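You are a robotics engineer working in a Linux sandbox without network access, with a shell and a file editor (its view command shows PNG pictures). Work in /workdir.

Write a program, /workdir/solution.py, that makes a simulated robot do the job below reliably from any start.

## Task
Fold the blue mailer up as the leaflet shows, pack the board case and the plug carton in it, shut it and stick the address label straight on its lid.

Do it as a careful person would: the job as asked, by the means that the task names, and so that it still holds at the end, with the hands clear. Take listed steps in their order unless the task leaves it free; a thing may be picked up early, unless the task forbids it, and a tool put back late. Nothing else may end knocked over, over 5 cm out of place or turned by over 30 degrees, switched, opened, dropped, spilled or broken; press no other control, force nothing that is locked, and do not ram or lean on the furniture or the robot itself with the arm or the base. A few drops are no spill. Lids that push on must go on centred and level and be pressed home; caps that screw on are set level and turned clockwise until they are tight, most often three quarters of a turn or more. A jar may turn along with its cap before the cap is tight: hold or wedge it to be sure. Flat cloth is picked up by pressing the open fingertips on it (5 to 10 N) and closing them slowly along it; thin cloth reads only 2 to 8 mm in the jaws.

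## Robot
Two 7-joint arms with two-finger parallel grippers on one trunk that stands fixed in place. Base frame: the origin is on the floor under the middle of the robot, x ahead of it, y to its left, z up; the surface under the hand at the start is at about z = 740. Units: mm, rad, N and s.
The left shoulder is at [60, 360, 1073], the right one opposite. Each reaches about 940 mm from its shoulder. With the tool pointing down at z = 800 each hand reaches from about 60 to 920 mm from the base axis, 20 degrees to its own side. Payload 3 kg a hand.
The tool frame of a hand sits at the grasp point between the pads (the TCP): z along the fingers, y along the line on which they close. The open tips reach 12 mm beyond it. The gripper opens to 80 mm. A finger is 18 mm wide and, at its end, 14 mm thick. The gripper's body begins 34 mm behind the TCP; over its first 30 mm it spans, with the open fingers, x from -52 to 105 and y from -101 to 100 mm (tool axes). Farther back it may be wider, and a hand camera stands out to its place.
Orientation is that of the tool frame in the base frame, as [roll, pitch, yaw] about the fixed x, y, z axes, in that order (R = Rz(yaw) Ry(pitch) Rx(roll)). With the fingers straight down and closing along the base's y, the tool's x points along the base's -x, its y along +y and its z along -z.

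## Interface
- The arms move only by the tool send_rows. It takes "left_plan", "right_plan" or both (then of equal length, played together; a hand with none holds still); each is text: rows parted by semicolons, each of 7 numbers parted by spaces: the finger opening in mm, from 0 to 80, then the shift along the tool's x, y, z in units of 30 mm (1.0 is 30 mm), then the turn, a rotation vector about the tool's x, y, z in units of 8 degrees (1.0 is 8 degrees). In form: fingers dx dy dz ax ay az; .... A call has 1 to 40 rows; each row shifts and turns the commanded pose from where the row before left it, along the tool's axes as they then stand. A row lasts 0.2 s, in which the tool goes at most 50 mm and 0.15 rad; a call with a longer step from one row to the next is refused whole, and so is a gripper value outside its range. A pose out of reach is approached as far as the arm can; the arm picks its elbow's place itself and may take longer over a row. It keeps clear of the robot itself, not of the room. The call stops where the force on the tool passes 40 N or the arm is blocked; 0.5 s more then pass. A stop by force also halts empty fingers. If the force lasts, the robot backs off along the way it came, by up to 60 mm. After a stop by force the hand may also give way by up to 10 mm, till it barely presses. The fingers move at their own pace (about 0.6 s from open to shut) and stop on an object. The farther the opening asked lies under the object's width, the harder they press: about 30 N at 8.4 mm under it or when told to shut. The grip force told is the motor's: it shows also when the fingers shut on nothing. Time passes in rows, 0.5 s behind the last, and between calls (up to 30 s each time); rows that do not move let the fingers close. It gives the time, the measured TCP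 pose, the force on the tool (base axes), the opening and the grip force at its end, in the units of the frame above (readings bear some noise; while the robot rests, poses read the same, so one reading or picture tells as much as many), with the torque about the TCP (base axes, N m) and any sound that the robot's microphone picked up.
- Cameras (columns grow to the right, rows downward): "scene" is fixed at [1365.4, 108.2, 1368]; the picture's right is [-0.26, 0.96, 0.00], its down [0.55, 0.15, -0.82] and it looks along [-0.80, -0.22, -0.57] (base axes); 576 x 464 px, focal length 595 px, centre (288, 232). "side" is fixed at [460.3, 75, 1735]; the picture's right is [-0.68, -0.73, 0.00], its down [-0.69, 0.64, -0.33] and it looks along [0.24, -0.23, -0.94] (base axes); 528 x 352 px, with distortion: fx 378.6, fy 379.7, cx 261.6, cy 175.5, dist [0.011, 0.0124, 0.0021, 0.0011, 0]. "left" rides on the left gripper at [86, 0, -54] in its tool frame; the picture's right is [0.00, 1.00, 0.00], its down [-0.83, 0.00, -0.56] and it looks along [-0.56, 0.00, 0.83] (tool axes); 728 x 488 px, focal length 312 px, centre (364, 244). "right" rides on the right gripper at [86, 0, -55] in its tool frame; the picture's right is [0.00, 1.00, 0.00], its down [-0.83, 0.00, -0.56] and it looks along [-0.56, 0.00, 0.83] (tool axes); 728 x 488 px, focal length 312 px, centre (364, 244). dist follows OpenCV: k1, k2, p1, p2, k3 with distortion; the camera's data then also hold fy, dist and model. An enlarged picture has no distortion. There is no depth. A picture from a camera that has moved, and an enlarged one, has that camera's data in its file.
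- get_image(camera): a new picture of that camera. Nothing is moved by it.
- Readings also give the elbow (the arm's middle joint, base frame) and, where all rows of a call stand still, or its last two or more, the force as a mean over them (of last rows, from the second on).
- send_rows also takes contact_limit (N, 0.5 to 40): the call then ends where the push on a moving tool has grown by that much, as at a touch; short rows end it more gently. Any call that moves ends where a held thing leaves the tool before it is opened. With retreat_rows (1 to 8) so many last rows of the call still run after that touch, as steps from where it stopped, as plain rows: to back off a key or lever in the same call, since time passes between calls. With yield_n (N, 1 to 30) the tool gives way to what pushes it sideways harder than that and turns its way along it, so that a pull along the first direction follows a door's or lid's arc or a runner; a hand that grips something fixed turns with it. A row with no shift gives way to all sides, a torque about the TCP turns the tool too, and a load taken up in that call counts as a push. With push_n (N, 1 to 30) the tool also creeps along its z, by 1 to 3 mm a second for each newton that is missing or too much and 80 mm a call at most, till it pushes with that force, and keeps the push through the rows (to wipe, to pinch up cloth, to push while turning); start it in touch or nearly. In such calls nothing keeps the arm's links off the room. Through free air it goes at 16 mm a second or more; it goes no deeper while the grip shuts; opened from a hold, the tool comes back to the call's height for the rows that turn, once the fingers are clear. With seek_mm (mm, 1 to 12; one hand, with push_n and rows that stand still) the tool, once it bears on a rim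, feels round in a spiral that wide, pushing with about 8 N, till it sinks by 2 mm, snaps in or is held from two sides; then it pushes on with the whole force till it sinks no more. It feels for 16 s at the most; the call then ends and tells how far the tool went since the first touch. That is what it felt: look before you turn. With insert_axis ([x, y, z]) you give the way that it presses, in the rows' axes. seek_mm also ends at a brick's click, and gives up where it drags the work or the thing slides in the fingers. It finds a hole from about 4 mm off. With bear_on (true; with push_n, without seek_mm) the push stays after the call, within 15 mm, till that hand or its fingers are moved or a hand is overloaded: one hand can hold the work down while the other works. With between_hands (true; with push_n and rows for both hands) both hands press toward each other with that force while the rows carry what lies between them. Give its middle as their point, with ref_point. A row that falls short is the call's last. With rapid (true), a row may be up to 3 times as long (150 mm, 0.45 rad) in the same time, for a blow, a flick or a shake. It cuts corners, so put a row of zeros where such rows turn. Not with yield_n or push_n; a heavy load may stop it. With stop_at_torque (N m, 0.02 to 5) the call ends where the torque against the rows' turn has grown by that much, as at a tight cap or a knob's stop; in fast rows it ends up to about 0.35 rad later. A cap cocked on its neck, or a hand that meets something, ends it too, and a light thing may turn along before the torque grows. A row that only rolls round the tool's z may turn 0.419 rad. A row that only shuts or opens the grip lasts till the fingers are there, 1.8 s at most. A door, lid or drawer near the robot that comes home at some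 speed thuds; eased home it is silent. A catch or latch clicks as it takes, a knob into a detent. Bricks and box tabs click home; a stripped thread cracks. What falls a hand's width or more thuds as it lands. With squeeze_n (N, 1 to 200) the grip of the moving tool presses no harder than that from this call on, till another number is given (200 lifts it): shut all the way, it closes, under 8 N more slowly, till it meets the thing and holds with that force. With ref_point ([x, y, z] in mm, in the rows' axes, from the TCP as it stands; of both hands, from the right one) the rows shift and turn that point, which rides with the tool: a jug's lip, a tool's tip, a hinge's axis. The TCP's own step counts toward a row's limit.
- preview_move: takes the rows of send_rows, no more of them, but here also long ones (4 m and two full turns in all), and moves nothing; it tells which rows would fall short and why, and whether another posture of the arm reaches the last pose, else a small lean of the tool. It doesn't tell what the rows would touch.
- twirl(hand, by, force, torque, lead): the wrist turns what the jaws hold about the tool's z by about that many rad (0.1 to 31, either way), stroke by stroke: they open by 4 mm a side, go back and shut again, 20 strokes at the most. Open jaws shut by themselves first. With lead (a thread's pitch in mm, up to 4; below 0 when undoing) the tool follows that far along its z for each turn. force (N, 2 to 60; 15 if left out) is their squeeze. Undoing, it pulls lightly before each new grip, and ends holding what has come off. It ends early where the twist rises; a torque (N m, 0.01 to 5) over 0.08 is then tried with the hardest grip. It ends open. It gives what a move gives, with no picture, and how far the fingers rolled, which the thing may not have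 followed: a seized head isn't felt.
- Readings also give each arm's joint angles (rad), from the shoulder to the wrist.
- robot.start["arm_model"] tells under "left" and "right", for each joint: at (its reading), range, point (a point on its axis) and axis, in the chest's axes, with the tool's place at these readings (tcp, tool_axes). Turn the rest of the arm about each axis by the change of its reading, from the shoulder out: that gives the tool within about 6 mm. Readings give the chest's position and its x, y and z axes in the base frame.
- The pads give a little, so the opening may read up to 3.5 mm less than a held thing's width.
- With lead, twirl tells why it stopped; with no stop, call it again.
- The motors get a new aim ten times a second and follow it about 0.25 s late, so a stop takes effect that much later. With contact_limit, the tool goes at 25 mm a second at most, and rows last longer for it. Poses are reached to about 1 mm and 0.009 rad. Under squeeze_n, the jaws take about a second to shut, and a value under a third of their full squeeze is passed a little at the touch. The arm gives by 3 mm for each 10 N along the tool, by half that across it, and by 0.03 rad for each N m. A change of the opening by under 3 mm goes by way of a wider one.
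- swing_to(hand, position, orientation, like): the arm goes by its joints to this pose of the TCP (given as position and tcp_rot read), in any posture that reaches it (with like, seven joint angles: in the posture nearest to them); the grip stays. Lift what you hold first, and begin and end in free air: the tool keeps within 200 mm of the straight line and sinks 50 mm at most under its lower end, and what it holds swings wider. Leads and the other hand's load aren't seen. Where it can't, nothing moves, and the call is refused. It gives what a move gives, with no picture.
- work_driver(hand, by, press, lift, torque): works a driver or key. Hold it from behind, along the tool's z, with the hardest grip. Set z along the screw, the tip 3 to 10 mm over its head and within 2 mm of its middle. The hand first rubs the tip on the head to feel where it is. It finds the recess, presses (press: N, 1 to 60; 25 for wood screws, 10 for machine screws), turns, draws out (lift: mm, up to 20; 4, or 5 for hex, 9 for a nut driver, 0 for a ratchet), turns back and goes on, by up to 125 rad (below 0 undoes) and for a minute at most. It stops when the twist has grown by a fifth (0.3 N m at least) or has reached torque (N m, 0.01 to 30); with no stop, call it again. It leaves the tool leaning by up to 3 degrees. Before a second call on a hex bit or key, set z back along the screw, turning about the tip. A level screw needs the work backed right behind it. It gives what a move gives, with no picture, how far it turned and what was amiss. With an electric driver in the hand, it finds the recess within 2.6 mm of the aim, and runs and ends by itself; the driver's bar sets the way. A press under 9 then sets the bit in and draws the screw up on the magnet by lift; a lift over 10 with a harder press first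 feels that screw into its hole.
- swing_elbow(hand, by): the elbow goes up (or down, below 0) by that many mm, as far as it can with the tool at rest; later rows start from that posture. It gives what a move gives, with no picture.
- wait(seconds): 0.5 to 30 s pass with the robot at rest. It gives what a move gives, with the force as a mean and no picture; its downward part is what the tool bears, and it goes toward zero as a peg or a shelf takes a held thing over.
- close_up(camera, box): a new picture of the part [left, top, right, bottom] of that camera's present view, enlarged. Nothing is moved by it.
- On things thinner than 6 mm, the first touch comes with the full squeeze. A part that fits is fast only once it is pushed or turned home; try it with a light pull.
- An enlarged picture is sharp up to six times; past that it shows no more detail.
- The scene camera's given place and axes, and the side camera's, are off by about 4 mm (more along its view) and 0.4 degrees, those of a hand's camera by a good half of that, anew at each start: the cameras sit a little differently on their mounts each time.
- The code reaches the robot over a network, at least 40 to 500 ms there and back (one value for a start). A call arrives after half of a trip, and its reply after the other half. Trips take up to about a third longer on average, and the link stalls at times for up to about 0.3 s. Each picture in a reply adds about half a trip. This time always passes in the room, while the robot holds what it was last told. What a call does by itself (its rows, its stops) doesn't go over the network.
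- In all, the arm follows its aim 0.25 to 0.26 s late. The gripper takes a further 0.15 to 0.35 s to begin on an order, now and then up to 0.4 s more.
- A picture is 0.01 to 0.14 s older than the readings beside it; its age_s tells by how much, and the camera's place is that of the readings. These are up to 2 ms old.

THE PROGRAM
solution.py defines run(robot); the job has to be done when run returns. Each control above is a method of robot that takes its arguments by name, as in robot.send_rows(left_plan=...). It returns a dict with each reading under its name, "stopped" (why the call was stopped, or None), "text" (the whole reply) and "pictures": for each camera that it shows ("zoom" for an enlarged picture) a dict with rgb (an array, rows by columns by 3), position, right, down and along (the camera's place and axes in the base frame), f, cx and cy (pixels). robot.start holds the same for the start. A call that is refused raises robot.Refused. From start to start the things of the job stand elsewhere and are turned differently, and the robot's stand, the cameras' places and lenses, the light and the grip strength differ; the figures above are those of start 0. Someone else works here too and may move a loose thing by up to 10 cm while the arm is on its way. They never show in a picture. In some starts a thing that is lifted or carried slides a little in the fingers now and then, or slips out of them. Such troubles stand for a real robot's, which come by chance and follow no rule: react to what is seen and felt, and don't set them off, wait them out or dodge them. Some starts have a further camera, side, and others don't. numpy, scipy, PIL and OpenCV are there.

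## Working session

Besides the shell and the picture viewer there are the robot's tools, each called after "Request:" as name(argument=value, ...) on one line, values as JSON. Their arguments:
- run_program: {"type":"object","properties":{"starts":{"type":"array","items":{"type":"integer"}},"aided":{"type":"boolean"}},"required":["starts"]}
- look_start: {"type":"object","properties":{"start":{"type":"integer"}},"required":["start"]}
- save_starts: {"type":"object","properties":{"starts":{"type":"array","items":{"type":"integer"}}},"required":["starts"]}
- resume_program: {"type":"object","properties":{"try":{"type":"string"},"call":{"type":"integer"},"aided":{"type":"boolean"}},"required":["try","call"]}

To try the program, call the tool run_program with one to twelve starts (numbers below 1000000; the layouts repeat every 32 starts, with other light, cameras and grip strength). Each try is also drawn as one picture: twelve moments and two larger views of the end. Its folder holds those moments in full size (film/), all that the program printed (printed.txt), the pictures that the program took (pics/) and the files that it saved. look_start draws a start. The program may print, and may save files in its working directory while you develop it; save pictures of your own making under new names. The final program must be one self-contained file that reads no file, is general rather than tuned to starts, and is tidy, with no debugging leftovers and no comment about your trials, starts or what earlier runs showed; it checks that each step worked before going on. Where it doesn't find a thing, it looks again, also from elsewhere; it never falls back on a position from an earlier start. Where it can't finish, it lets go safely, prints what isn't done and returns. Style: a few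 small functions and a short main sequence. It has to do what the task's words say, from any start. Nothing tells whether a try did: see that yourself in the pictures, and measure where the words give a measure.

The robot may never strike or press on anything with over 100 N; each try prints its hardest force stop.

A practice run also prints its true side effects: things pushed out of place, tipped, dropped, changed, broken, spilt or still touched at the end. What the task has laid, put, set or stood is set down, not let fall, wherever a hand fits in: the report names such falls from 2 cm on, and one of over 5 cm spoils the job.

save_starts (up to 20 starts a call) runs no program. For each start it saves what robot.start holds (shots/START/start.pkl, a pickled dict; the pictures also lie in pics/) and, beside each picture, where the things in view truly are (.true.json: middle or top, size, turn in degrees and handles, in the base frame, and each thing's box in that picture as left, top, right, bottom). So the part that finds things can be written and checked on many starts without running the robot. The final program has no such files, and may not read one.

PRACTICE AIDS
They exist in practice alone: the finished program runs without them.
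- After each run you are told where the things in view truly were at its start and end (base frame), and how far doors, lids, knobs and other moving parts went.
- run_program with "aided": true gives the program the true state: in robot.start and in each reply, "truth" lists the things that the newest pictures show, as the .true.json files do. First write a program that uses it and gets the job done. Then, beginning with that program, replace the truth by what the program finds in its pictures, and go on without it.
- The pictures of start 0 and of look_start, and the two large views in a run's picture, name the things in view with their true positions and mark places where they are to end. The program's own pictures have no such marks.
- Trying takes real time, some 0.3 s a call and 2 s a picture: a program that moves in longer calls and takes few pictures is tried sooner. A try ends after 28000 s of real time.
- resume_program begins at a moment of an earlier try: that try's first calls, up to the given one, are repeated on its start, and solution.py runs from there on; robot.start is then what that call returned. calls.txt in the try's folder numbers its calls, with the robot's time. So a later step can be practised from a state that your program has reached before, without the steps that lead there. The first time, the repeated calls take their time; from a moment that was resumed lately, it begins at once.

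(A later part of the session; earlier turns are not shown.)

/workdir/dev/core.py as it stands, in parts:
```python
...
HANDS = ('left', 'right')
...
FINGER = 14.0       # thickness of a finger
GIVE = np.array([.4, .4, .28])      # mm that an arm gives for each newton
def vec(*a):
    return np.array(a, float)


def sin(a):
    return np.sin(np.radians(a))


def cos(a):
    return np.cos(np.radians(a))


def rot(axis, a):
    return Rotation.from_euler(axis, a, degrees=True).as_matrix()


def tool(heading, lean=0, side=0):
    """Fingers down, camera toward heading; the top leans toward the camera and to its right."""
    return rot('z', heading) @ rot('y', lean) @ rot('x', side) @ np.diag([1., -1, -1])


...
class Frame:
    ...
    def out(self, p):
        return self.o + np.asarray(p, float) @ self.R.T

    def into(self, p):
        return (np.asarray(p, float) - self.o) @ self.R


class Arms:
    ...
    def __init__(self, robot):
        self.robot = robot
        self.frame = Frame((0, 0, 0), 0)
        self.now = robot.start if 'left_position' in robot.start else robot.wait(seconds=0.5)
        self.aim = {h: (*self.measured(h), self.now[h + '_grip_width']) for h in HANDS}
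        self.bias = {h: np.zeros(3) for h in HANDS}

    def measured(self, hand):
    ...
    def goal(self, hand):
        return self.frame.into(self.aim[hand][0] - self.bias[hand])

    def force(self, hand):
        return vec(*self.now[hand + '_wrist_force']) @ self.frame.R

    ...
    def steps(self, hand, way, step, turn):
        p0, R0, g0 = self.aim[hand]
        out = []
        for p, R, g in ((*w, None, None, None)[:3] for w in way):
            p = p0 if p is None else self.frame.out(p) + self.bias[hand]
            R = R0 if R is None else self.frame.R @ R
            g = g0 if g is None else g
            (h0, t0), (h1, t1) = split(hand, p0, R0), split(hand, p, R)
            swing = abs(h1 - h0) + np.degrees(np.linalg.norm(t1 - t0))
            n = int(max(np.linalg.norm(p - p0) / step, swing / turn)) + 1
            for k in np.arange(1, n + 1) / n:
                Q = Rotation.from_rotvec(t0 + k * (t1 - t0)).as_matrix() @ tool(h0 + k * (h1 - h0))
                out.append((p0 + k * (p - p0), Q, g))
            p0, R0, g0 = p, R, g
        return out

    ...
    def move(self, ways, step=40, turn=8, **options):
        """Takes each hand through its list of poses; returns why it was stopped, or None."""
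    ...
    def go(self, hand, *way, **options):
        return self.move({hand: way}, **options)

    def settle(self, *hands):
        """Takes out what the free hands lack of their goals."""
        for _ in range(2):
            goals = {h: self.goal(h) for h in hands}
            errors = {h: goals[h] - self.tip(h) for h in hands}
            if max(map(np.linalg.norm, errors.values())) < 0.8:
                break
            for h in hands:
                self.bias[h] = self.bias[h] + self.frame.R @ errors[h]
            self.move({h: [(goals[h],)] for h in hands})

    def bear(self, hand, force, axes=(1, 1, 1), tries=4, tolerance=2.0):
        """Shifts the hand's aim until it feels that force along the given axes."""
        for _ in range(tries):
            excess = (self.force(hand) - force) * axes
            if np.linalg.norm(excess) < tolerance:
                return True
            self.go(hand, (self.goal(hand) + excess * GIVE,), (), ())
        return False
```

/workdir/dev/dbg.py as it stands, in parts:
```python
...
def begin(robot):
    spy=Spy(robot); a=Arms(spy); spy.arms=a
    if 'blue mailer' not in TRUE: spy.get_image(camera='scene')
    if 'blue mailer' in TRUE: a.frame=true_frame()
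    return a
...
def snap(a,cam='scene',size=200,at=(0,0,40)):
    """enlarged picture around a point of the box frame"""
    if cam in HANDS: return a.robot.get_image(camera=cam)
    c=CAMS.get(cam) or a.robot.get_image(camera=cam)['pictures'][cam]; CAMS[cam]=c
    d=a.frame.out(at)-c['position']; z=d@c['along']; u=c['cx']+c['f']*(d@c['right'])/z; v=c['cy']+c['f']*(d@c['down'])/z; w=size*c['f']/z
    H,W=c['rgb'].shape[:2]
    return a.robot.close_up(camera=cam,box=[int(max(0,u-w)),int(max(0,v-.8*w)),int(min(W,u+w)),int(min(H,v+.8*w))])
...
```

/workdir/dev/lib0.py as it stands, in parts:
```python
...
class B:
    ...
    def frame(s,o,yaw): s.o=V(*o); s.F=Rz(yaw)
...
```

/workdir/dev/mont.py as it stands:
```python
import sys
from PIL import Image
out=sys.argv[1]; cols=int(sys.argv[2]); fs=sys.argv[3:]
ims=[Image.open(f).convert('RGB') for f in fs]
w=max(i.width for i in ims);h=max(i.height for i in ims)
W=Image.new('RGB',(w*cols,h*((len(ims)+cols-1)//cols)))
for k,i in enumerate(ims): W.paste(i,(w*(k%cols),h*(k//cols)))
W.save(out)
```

View /workdir/dev/a.png

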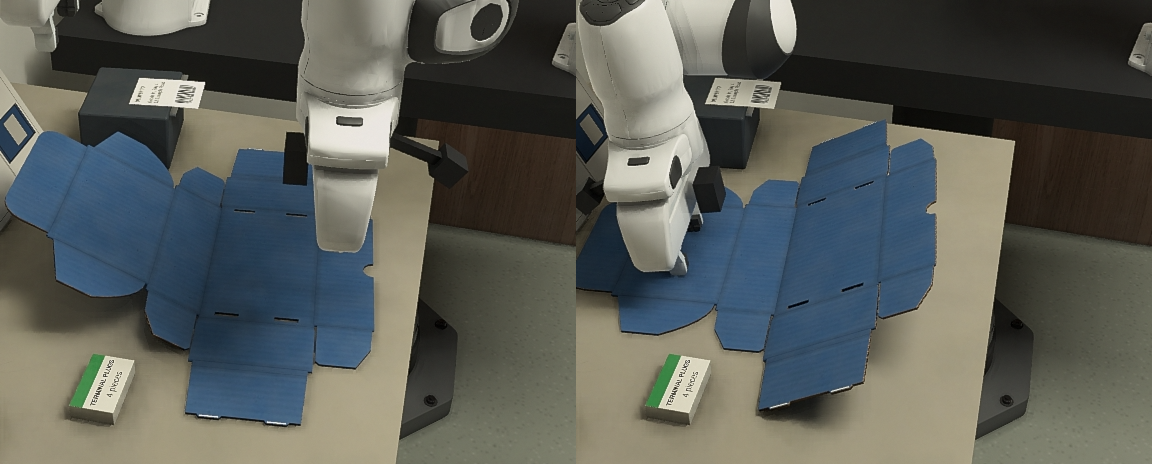

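```bash
cd /workdir
python3 - <<'E'
s=open('dev/core.py').read()
i=s.index('    def settle(')
j=s.index('    def bear(')
s=s[:i]+s[j:]
s=s.replace("        self.bias = {h: np.zeros(3) for h in HANDS}\n","").replace(" - self.bias[hand]","").replace(" + self.bias[hand]","")
open('dev/core.py','w').write(s)
E
cat > dev/job.py <<'E'


HINGE_X, HINGE_Y, HINGE_Z = 93.3, 56.3, 1.5
UP = vec(0, 0, 1)
STILL = ((),) * 3


def stand(arms, hand):
    """Lowers the fingertips until they just touch the table."""
    arms.go(hand, ((*arms.goal(hand)[:2], 0.5),), *STILL, step=3)
    arms.bear(hand, 3 * UP, axes=UP, tolerance=1.6, tries=6)
    arms.go(hand, (arms.goal(hand) + (arms.force(hand)[2] - .5) * GIVE * UP,))


def press(arms, hand, height, force):
    arms.go(hand, ((*arms.goal(hand)[:2], height - force * GIVE[2]),), *STILL, step=4)
    arms.bear(hand, force * UP, tolerance=3)


def lift_edge(arms, hand, out, radius, push, angle, lean=0.0):
    """Raises a flat panel by rubbing its edge upward. The hand stands on the table 5 mm outside the edge.
    The first stroke only leaves the edge standing clear of the table; the second takes it higher up the finger."""
    foot, R = arms.goal(hand), arms.facing(hand)

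    def arc(rest, a, slack=0.0):
        tip = Rotation.from_rotvec(np.cross(UP, out) * lean * max(0, a - 15), degrees=True).as_matrix()
        turn = radius * ((cos(a) - cos(rest)) * out + (sin(a) - sin(rest)) * UP)
        return corner + turn + FINGER * tip @ out + slack * out, tip @ R
    for rest, top in ((0, 29), (4, angle)):
        arms.go(hand, (foot - 6 * out,), *STILL, step=3)
        arms.bear(hand, push * out, axes=abs(out), tolerance=1.2, tries=6)
        corner = arms.goal(hand) - FINGER * out
        arms.go(hand, *[arc(rest, a) for a in np.linspace(rest, top, int(top / 4))], step=12)
        if not rest:
            arms.go(hand, *[arc(0, 29 - 3 * k, k) for k in range(1, 8)], (foot + 3 * UP + 3 * out, R), (foot,), step=12)


def crease_back(arms, holder, worker):
    arms.move({worker: [((55, 134, 60), tool(180, 0, 2), 0), ((55, 134, 8),), *STILL],
               holder: [((-20, -74, 60), tool(-90, 22), 60), ((-20, -74, 12),), *STILL]})
    stand(arms, worker)
    press(arms, holder, 5.5, 14)
    lift_edge(arms, worker, vec(0, 1, 0), 170.8, 5, 84, lean=.4)
    arms.go(worker, ((55, 60, 150),), ((55, 140, 120),), ((58, 150, 60), tool(180, 0, 2)))
    arms.go(holder, ((-20, -80, 30),), ((0, -80, 100), tool(-90, 14)), ((0, 8, 100),), ((0, 8, 12),), step=15)


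def raise_front(arms, holder, worker):
    def behind(a, r=46):
        R = tool(180, 0, 35)
        return vec(62, HINGE_Y + r * cos(a), HINGE_Z + r * sin(a)) + FINGER * vec(0, cos(35), -sin(35)), R
    arms.go(worker, ((60, 134, 8),), *STILL)
    stand(arms, worker)
    press(arms, holder, 4.5, 16)
    lift_edge(arms, worker, vec(0, 1, 0), 58.2, 9, 96, lean=.4)
    arms.go(worker, behind(80), behind(60, 55), behind(40, 62), step=8)
    arms.go(holder, ((0, 8, 12),), ((0, -32, 12), tool(-90, 9)), *STILL, step=10)
    press(arms, holder, 4, 14)
    arms.go(worker, *[behind(a) for a in np.linspace(55, 156, 20)], *STILL, step=6)
    arms.go(worker, *[behind(a) for a in range(140, 59, -10)], ((60, 125, 90),))
    arms.go(holder, ((0, -28, 30), tool(-90)), ((0, -28, 200),), ((0, -200, 260),))


def pinch_front(arms, hand, side, x=45):
    R = tool(90 - 90 * side)
    arms.go(hand, ((side * x, 62, 90), R, 44), ((side * x, 60, 27),), *STILL)
    arms.go(hand, ((side * x, HINGE_Y, 27), R, 0), *STILL)


def carry(arms, hand, target, lift=32, tilt=24):
    """Takes the box, held by its front wall, to the target frame; its rear is raised to clear the feeder."""
    p, R = arms.goal(hand), arms.facing(hand)
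    start, way = arms.frame, []
    for k in np.linspace(0, 1, 10):
        f = Frame(start.o + k * (target.o - start.o), start.yaw + k * (target.yaw - start.yaw))
        way.append((target.into(f.out(p + lift * UP)), target.R.T @ f.R @ rot('x', -tilt) @ R))
    arms.frame = target
    arms.go(hand, *way, (p + 20 * UP, R), (p,), step=15, turn=5)


def raise_back(arms, holder, worker, side):
    """The holder presses on the side panel while the worker swings the lid, and with it the back wall, forward."""
    def behind(a, r=196, off=10):
        return -side * 30, -HINGE_Y - r * cos(a) - off * sin(a), HINGE_Z + r * sin(a) - off * cos(a)
    arms.move({holder: [((side * 192, 0, 120), tool(90 - 90 * side, 10), 60), ((side * 192, 0, 12),), *STILL],
               worker: [((-side * 60, 0, 200),), ((-side * 30, -275, 200), tool(-90), 0), ((-side * 30, -275, 88),)]})
    press(arms, holder, 4.2, 12)
    arms.go(worker, ((-side * 30, -245, 92),), *[(behind(a),) for a in np.linspace(36, 120, 20)], step=16)
    for a in (130, 136, 142, 148):
        arms.go(worker, (behind(a),), (), ())
    arms.go(worker, *[(behind(a),) for a in np.linspace(140, 65, 12)], ((-side * 30, -190, 260),), step=25)
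E
python3 - <<'E'
s=open('/workdir/dev/core.py').read()
s=s.replace("    def force(self, hand):","    def facing(self, hand):\n        return self.frame.R.T @ self.aim[hand][1]\n\n    def force(self, hand):")
open('/workdir/dev/core.py','w').write(s)
E
./mk e2
```

```text
(no output)
```

Request:
run_program(starts=[0], aided=true)

```text
start 0: the program ran to its end; ended at 139 s after 62 calls; force stops 0; side effects: ship box lid is still touched; ship box left dust is still touched; picture: runs/021_start0/film.png
truly, at the start (base frame, mm): blue mailer middle [619.0, -42.0, 741.0], turned -171.0 degrees; board case middle [910.0, -261.0, 748.0], turned 99.0 degrees; blue mailer inside top [619.0, -46.0, 743.0], turned -171.0 degrees; plug carton middle [837.0, -142.0, 748.0], turned -177.0 degrees; address label middle [420.0, -212.0, 815.0], turned -172.0 degrees; label feeder middle [425.0, -253.0, 777.0], turned -172.0 degrees; blue mailer right lid wing middle [542.0, -227.0, 741.0], turned to 0.0 degrees (shut 90.0, open 0.0); blue mailer right back ear middle [518.0, -143.0, 741.0], turned to 0.0 degrees (shut 90.0, open 0.0); blue mailer lid middle [644.0, -211.0, 741.0], turned to -0.0 degrees (shut 90.0, open 0.0); blue mailer tuck flap middle [656.0, -291.0, 741.0], turned to -0.0 degrees (shut 90.0, open 0.0); leaflet middle [695.0, -433.0, 873.0], turned 180.0 degrees; blue mailer right wall top middle [465.0, -66.0, 741.0], turned to 0.0 degrees (shut 90.0, open 0.0); blue mailer right inner wall middle [433.0, -71.0, 741.0], turned to 0.0 degrees (shut 90.0, open 0.0); blue mailer back wall middle [632.0, -128.0, 741.0], turned to -0.0 degrees (shut 90.0, open 0.0); blue mailer right outer wall middle [497.0, -61.0, 741.0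], turned to -0.0 degrees (shut 90.0, open 0.0); blue mailer front wall middle [606.0, 42.0, 741.0], turned to 0.0 degrees (shut 90.0, open 0.0)
truly, at the end (base frame, mm): blue mailer middle [688.0, -42.0, 765.0], turned 147.0 degrees; board case middle [910.0, -261.0, 748.0], turned 99.0 degrees; blue mailer inside top [686.0, -45.0, 765.0], turned 147.0 degrees; plug carton middle [805.0, -225.0, 748.0], turned 162.0 degrees; address label middle [420.0, -212.0, 815.0], turned -172.0 degrees; blue mailer left lid wing middle [683.0, -238.0, 741.0], turned to 0.0 degrees (shut 90.0, open 0.0); blue mailer lid middle [597.0, -180.0, 741.0], turned to 0.4 degrees (shut 90.0, open 0.0); blue mailer tuck flap middle [553.0, -247.0, 742.0], turned to 0.3 degrees (shut 90.0, open 0.0); blue mailer back wall middle [644.0, -109.0, 742.0], turned to 24.2 degrees (shut 90.0, open 0.0); blue mailer left back ear middle [740.0, -171.0, 742.0], turned to 0.4 degrees (shut 90.0, open 0.0); blue mailer right lid wing middle [510.0, -123.0, 741.0], turned to 0.0 degrees (shut 90.0, open 0.0); blue mailer left outer wall middle [791.0, -110.0, 765.0], turned to 0.1 degrees (shut 90.0, open 0.0); blue mailer left wall top middle [818.0, -128.0, 766.0], turned to -0.4 degrees (shut 90.0, open 0.0); blue mailer right back ear middle [549.0, -45.0, 742.0], turned to 0.1 degrees (shut 90.0, open 0.0); blue mailer left inner wall middle [845.0, -145.0, 765.0], turned to -0.3 degrees (shut 90.0, open 0.0); label feeder middle [425.0, -253.0, 777.0], turned -172.0 degrees
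truly, parts that move: blue mailer right lid wing turns from 90 (shut) to 0 (open) degrees: 0 at the start, -0.5 to 0.1 on the way, 0 at the end; blue mailer right back ear turns from 90 (shut) to 0 (open) degrees: 0 at the start, 0 to 8.8 on the way, 0.1 at the end; blue mailer lid turns from 90 (shut) to 0 (open) degrees: -0 at the start, -1.5 to 0.4 on the way, 0.4 at the end; blue mailer tuck flap turns from 90 (shut) to 0 (open) degrees: -0 at the start, -0 to 0.3 on the way, 0.3 at the end; blue mailer right wall top turns from 90 (shut) to 0 (open) degrees: 0 at the start, 0 to 1.1 on the way, 1 at the end; blue mailer right inner wall turns from 90 (shut) to 0 (open) degrees: 0 at the start, 0 to 1.2 on the way, 1.1 at the end; blue mailer back wall turns from 90 (shut) to 0 (open) degrees: -0 at the start, -0 to 82.4 on the way, 24.2 at the end; blue mailer right outer wall turns from 90 (shut) to 0 (open) degrees: -0 at the start, -0 to 10.5 on the way, 0.2 at the end
```

```bash
cd /workdir && ./lg 260 | grep -v -e bear -e settle -e stand;  d=$(ls -d runs/* | tail -1); python3 dev/mont.py dev/a.png 2 $(ls $d/pics/*zoom*.png | tail -2)
```

```text
#1 crease_back t5 L[58.6 133.9 10.2] g0 f[0.5 0.4 0.4] R[-20.9 -74.8 11.4] g60 f[0.4 -0.3 0.4] L[420,-212,815]/8/0 M[619,-42,741]/9/0 C[910,-261,748]/-81/0 C[837,-142,748]/3/0  
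#5 press<crease_back t11 fl[1 -2 3] R[-20.8 -74.1 6.4] g60 f[-6.3 0.7 10.1] M[619,-42,742]/9/0  
#8 lift_edge<crease_back t16 L[55.2 129.1 1.1] g0 f[0.5 0.7 -0.1] fr[-3 -1 13]   
#11 lift_edge<crease_back t22 L[55.4 106.7 81.8] g0 f[0.8 3.1 0.2] fr[-4 -1 15] B=26 F=6 M[620,-48,767]/8/26  
#12 lift_edge<crease_back t24 L[55.5 134.1 0.7] g0 f[-0.5 -0.4 1.7] fr[-4 -1 15] B=4 F=0 M[619,-42,745]/8/4  
#13 lift_edge<crease_back t26 L[55.1 128.6 0.7] g0 f[1. 2.1 2.3] fr[-3 -1 15]   
#17 lift_edge<crease_back t36 L[55.6 -29.3 152.2] g0 f[2. 3. -0.5] fr[-2 -2 15] B=82 F=7 Ol=2 Or=2 M[627,-91,798]/8/82  
#18 crease_back t38 L[59. 151.7 62.2] g0 f[0.2 0.3 0. ] fr[-2 -1 17] B=35 F=1 M[621,-52,774]/8/35  
#19 crease_back t43 R[-0.4 7.5 13.1] g60 f[-0.8 0.8 0.4] B=33 M[619,-41,742]/8/1  
#20 raise_front t45 L[62.6 135.5 8.8] g0 f[0.2 0.3 0. ] M[619,-41,741]/8/0  
#23 press<raise_front t50 R[0.8 8.2 5.3] g60 f[-5.4 -0.6 9.8]   
#28 lift_edge<raise_front t57 L[61.3 129.5 0.9] g0 f[1.1 3.5 -0.7] fr[-3 1 16]   
#31 lift_edge<raise_front t62 L[61.5 121.4 27.1] g0 f[2.4 8. -1. ] fr[-2 -1 16] F=28  
#32 lift_edge<raise_front t64 L[61.1 134. 0.8] g0 f[-0.1 0.6 0.2] fr[-2 1 18] F=9 M[619,-42,741]/8/0  
#33 lift_edge<raise_front t66 L[60.9 128.5 0.7] g0 f[-1.5 1.7 2.3] fr[-3 0 17]   
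#37 lift_edge<raise_front t76 L[60.1 59.2 48.7] g0 f[-1.2 2.6 -2. ] fr[-2 -1 17] F=100  
#38 raise_front t79 L[60.8 115.3 34. ] g0 f[0.4 0.2 0.7] fr[-3 -1 18] F=50  
#39 raise_front t81 R[0.6 -32.4 13.5] g60 f[-0.4 0.1 -0.1]   
#40 press<raise_front t83 R[1. -33.3 4.4] g60 f[-2.9 -1.3 7.9] B=30  
#44 raise_front t93 L[61.9 29.2 20.5] g0 f[-9. 13.6 19. ] fr[1 0 12] F=148 Or=0 efl=-29 efr=-29  
#45 raise_front t96 L[58.9 124.2 90. ] g0 f[-0.1 -0.1 -0.1] fr[-1 -1 14] F=77 efl=-11 efr=-11  
#46 raise_front t100 R[0.1 -200.7 261.1] g60 f[0.6 0.5 0.3]   
#47 pinch_front t102 L[-45.3 58.5 28.2] g44 f[0.3 0.6 0.2]   
#48 pinch_front t104 L[-44.5 55.5 27.6] g3 f[0.7 -0.5 1.1] F=90 M[620,-43,742]/9/0  
#49 carry t113 L[-39.9 61.7 39.2] g22 f[9.4 10.1 17.1] B=14 F=88 Or=10 M[687,-45,761]/-31/11 ebr=9 efr=-13 C[805,-225,748]/-18/0  
#50 t115 L[-43. 63.7 101.1] g44 f[-0.7 -0.5 -1.2] B=24 F=72 Or=0 M[689,-41,764]/-33/23 ebr=0 efr=-11  
#51 snap get_image scene 
#52 snap close_up scene 
#53 raise_back t120 L[-29.6 -275.2 91. ] g0 f[-0.3 0.1 0. ] R[194.9 2.7 12.5] g60 f[0.3 -0. 0.7] L=-2  
#54 press<raise_back t122 R[193.2 1.5 4.4] g60 f[2.1 -4.2 9.3] L=0 M[688,-42,765]/-33/25  
#56 raise_back t129 L[-28.3 33.9 175.9] g0 f[-0.3 -0.5 0.3] fr[-1 2 9]   
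#57 raise_back t130 L[-28.6 61.3 158.3] g0 f[0.4 -0.4 -0.2] fr[-1 1 10]   
#58 raise_back t132 L[-30. 79.6 145.5] g0 f[-0.1 -0.3 0.3] fr[0 2 9]   
#59 raise_back t133 L[-30. 92.6 131. ] g0 f[0.7 0.4 -0.8] fr[0 0 10]   
#60 raise_back t134 L[-30. 105.8 114.4] g0 f[0.3 -0.5 -0.1] fr[-1 1 10]   
#61 raise_back t138 L[-29.5 -191.2 261.2] g0 f[-0.4 0.3 -0.2] fr[-1 1 9]   
#62 snap close_up scene 
```

View /workdir/dev/a.png

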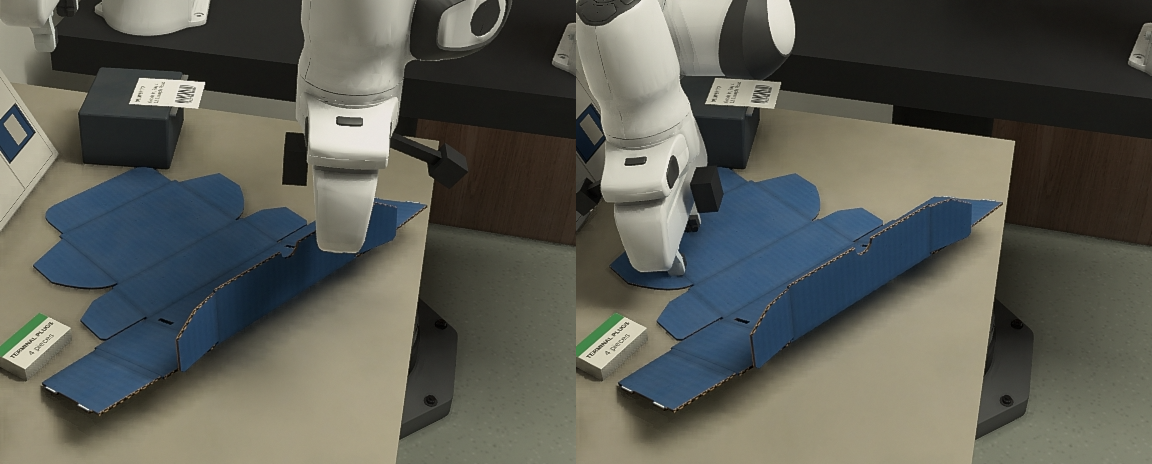

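```bash
cd /workdir && d=$(ls -d runs/* | tail -1); ls $d/film; sed -n 47,51p $d/calls.txt; python3 dev/mont.py dev/a.png 3 $(ls $d/film/* | sed -n '8,10p')
```

```text
00_0s.png
01_13s.png
02_25s.png
03_36s.png
04_50s.png
05_62s.png
06_76s.png
07_87s.png
08_100s.png
09_115s.png
10_129s.png
11_139s.png
47 102.3 s send_rows
48 104.3 s send_rows
49 112.9 s send_rows
50 115.0 s send_rows
51 115.3 s get_image
```

View /workdir/dev/a.png

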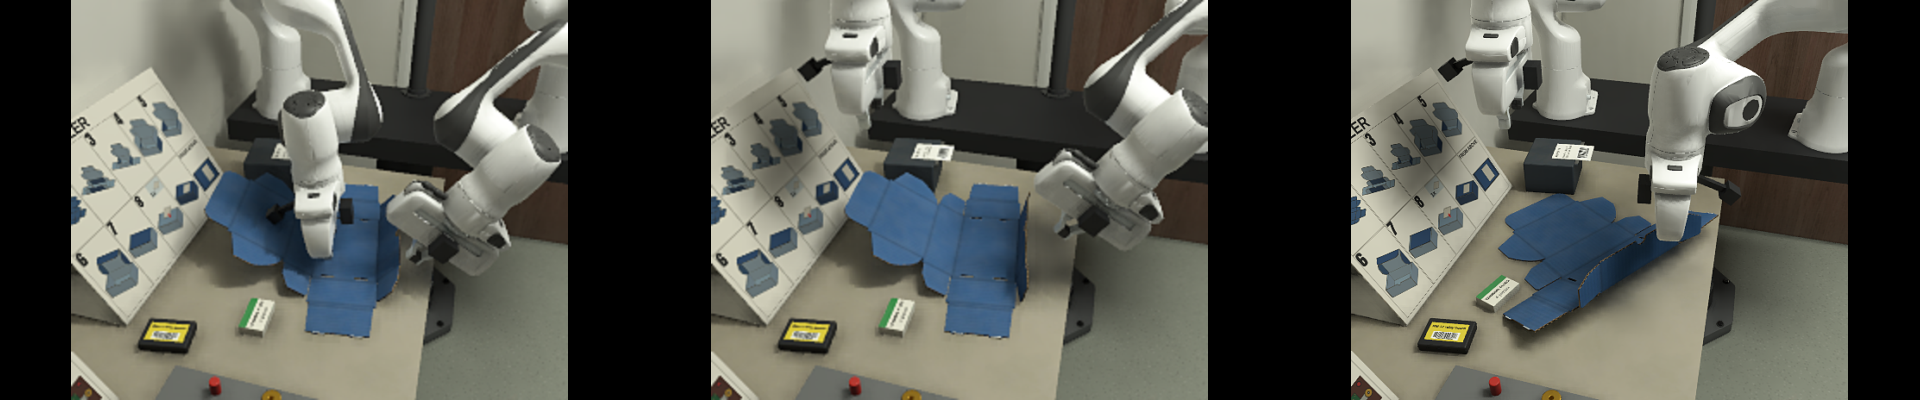

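```bash
cd /workdir && cat > dev/e3.py <<'E'
def run(robot):
    a=begin(robot); a.frame=Frame((619.5,-43,740),8.6)
    a.aim['left']=(*a.aim['left'][:2],0)
    p,R=a.goal('left'),a.facing('left')
    a.go('left',(p+15*UP,),*STILL)
    a.go('left',(p+32*UP,),*STILL)
    snap(a,size=300)
    a.go('left',(None,rot('x',-12)@R),*STILL)
    a.go('left',(None,rot('x',-24)@R),*STILL)
    snap(a,size=300)
    for k in (15,30,45):
        a.go('left',(rot('z',-k)@(p+32*UP),rot('z',-k)@rot('x',-24)@R),*STILL,turn=5)
    snap(a,size=300)
E
./mk e3
```

```text
(no output)
```

Request:
resume_program(try="021_start0", call=48, aided=true)

```text
start 0: the program ran to its end; ended at 118 s after 11 calls; force stops 0; side effects: ship box front is still touched; picture: runs/022_start0/film.png
truly, at the start (base frame, mm): blue mailer middle [619.0, -42.0, 741.0], turned -171.0 degrees; board case middle [910.0, -261.0, 748.0], turned 99.0 degrees; blue mailer inside top [619.0, -46.0, 743.0], turned -171.0 degrees; plug carton middle [837.0, -142.0, 748.0], turned -177.0 degrees; address label middle [420.0, -212.0, 815.0], turned -172.0 degrees; label feeder middle [425.0, -253.0, 777.0], turned -172.0 degrees; blue mailer right lid wing middle [542.0, -227.0, 741.0], turned to 0.0 degrees (shut 90.0, open 0.0); blue mailer right back ear middle [518.0, -143.0, 741.0], turned to 0.0 degrees (shut 90.0, open 0.0); blue mailer lid middle [644.0, -211.0, 741.0], turned to -0.0 degrees (shut 90.0, open 0.0); blue mailer tuck flap middle [656.0, -291.0, 741.0], turned to -0.0 degrees (shut 90.0, open 0.0); leaflet middle [695.0, -433.0, 873.0], turned 180.0 degrees; blue mailer right wall top middle [465.0, -66.0, 741.0], turned to 0.0 degrees (shut 90.0, open 0.0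); blue mailer right inner wall middle [433.0, -71.0, 741.0], turned to 0.0 degrees (shut 90.0, open 0.0); blue mailer back wall middle [632.0, -128.0, 741.0], turned to -0.0 degrees (shut 90.0, open 0.0); blue mailer right outer wall middle [497.0, -61.0, 741.0], turned to -0.0 degrees (shut 90.0, open 0.0); blue mailer front wall middle [606.0, 42.0, 741.0], turned to 0.0 degrees (shut 90.0, open 0.0)
truly, at the end (base frame, mm): blue mailer middle [649.0, -42.0, 759.0], turned 168.0 degrees; board case middle [910.0, -261.0, 748.0], turned 99.0 degrees; blue mailer inside top [648.0, -46.0, 759.0], turned 168.0 degrees; plug carton middle [837.0, -154.0, 748.0], turned 173.0 degrees; address label middle [420.0, -212.0, 815.0], turned -172.0 degrees; blue mailer front wall middle [664.0, 23.0, 800.0], turned to 53.4 degrees (shut 90.0, open 0.0); blue mailer right front ear middle [553.0, 50.0, 800.0], turned to -11.0 degrees (shut 90.0, open 0.0); blue mailer right outer wall middle [528.0, -16.0, 763.0], turned to 0.3 degrees (shut 90.0, open 0.0); blue mailer right wall top middle [496.0, -9.0, 764.0], turned to -0.0 degrees (shut 90.0, open 0.0); blue mailer left front ear middle [776.0, 3.0, 793.0], turned to -11.0 degrees (shut 90.0, open 0.0); blue mailer right inner wall middle [465.0, -3.0, 765.0], turned to -0.0 degrees (shut 90.0, open 0.0); blue mailer back wall middle [631.0, -123.0, 751.0], turned to 25.7 degrees (shut 90.0, open 0.0); blue mailer right back ear middle [519.0, -98.0, 754.0], turned to 0.1 degrees (shut 90.0, open 0.0); blue mailer left outer wall middle [769.0, -67.0, 756.0], turned to 1.8 degrees (shut 90.0, open 0.0); blue mailer left wall top middle [801.0, -74.0, 756.0], turned to -0.1 degrees (shut 90.0, open 0.0); blue mailer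 left back ear middle [744.0, -146.0, 747.0], turned to 0.5 degrees (shut 90.0, open 0.0)
truly, parts that move: blue mailer right lid wing turns from 90 (shut) to 0 (open) degrees: 0 at the start, 0 to 0.1 on the way, 0.1 at the end; blue mailer right back ear turns from 90 (shut) to 0 (open) degrees: 0 at the start, 0 to 0.1 on the way, 0.1 at the end; blue mailer lid turns from 90 (shut) to 0 (open) degrees: -0 at the start, -0 to 0.4 on the way, 0 at the end; blue mailer tuck flap turns from 90 (shut) to 0 (open) degrees: -0 at the start, -0 to -0 on the way, -0 at the end; blue mailer right wall top turns from 90 (shut) to 0 (open) degrees: 0 at the start, 0 to 0 on the way, -0 at the end; blue mailer right inner wall turns from 90 (shut) to 0 (open) degrees: 0 at the start, 0 to 0 on the way, -0 at the end; blue mailer back wall turns from 90 (shut) to 0 (open) degrees: -0 at the start, -0 to 82.4 on the way, 25.7 at the end; blue mailer right outer wall turns from 90 (shut) to 0 (open) degrees: -0 at the start, -0 to 2 on the way, 0.3 at the end
```

```bash
cd /workdir && ./lg 260;  d=$(ls -d runs/* | tail -1); python3 dev/mont.py dev/a.png 3 $(ls $d/pics/*zoom*.png | tail -3)
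```

```text
#1 t104 L[-46. 55.6 42. ] g3 f[-1.1 1. 0.3] B=30 F=82 L[420,-212,815]/8/0 M[618,-44,749]/9/7 C[910,-261,748]/-81/0 efl=-11 efr=-11 C[837,-142,748]/3/0  
#2 t106 L[-47. 54.5 59. ] g3 f[-0.2 -0.4 -0.6] F=74 M[617,-43,757]/9/16  
#3 snap get_image scene 
#4 snap close_up scene 
#5 t108 L[-45.6 54.7 59.2] g3 f[-0. -0.1 -0.1] F=62 M[619,-48,758]/9/16  
#6 t110 L[-45.6 56.2 59.1] g3 f[0.4 -0.2 -0.4] F=50 M[620,-51,758]/9/17  
#7 snap close_up scene 
#8 t112 L[-27.9 67.9 60.1] g3 f[2.4 0.6 -0.5] B=28 M[623,-47,759]/-2/16  
#9 t115 L[-9.9 71.6 59.4] g6 f[3.1 -1.5 0.1] B=25 F=52 Ol=2 M[635,-43,759]/-7/15  
#10 t117 L[9.8 73.2 58.3] g9 f[3.7 -0.7 0.3] M[649,-42,759]/-12/14 C[837,-154,748]/-7/0  
#11 snap close_up scene 
```

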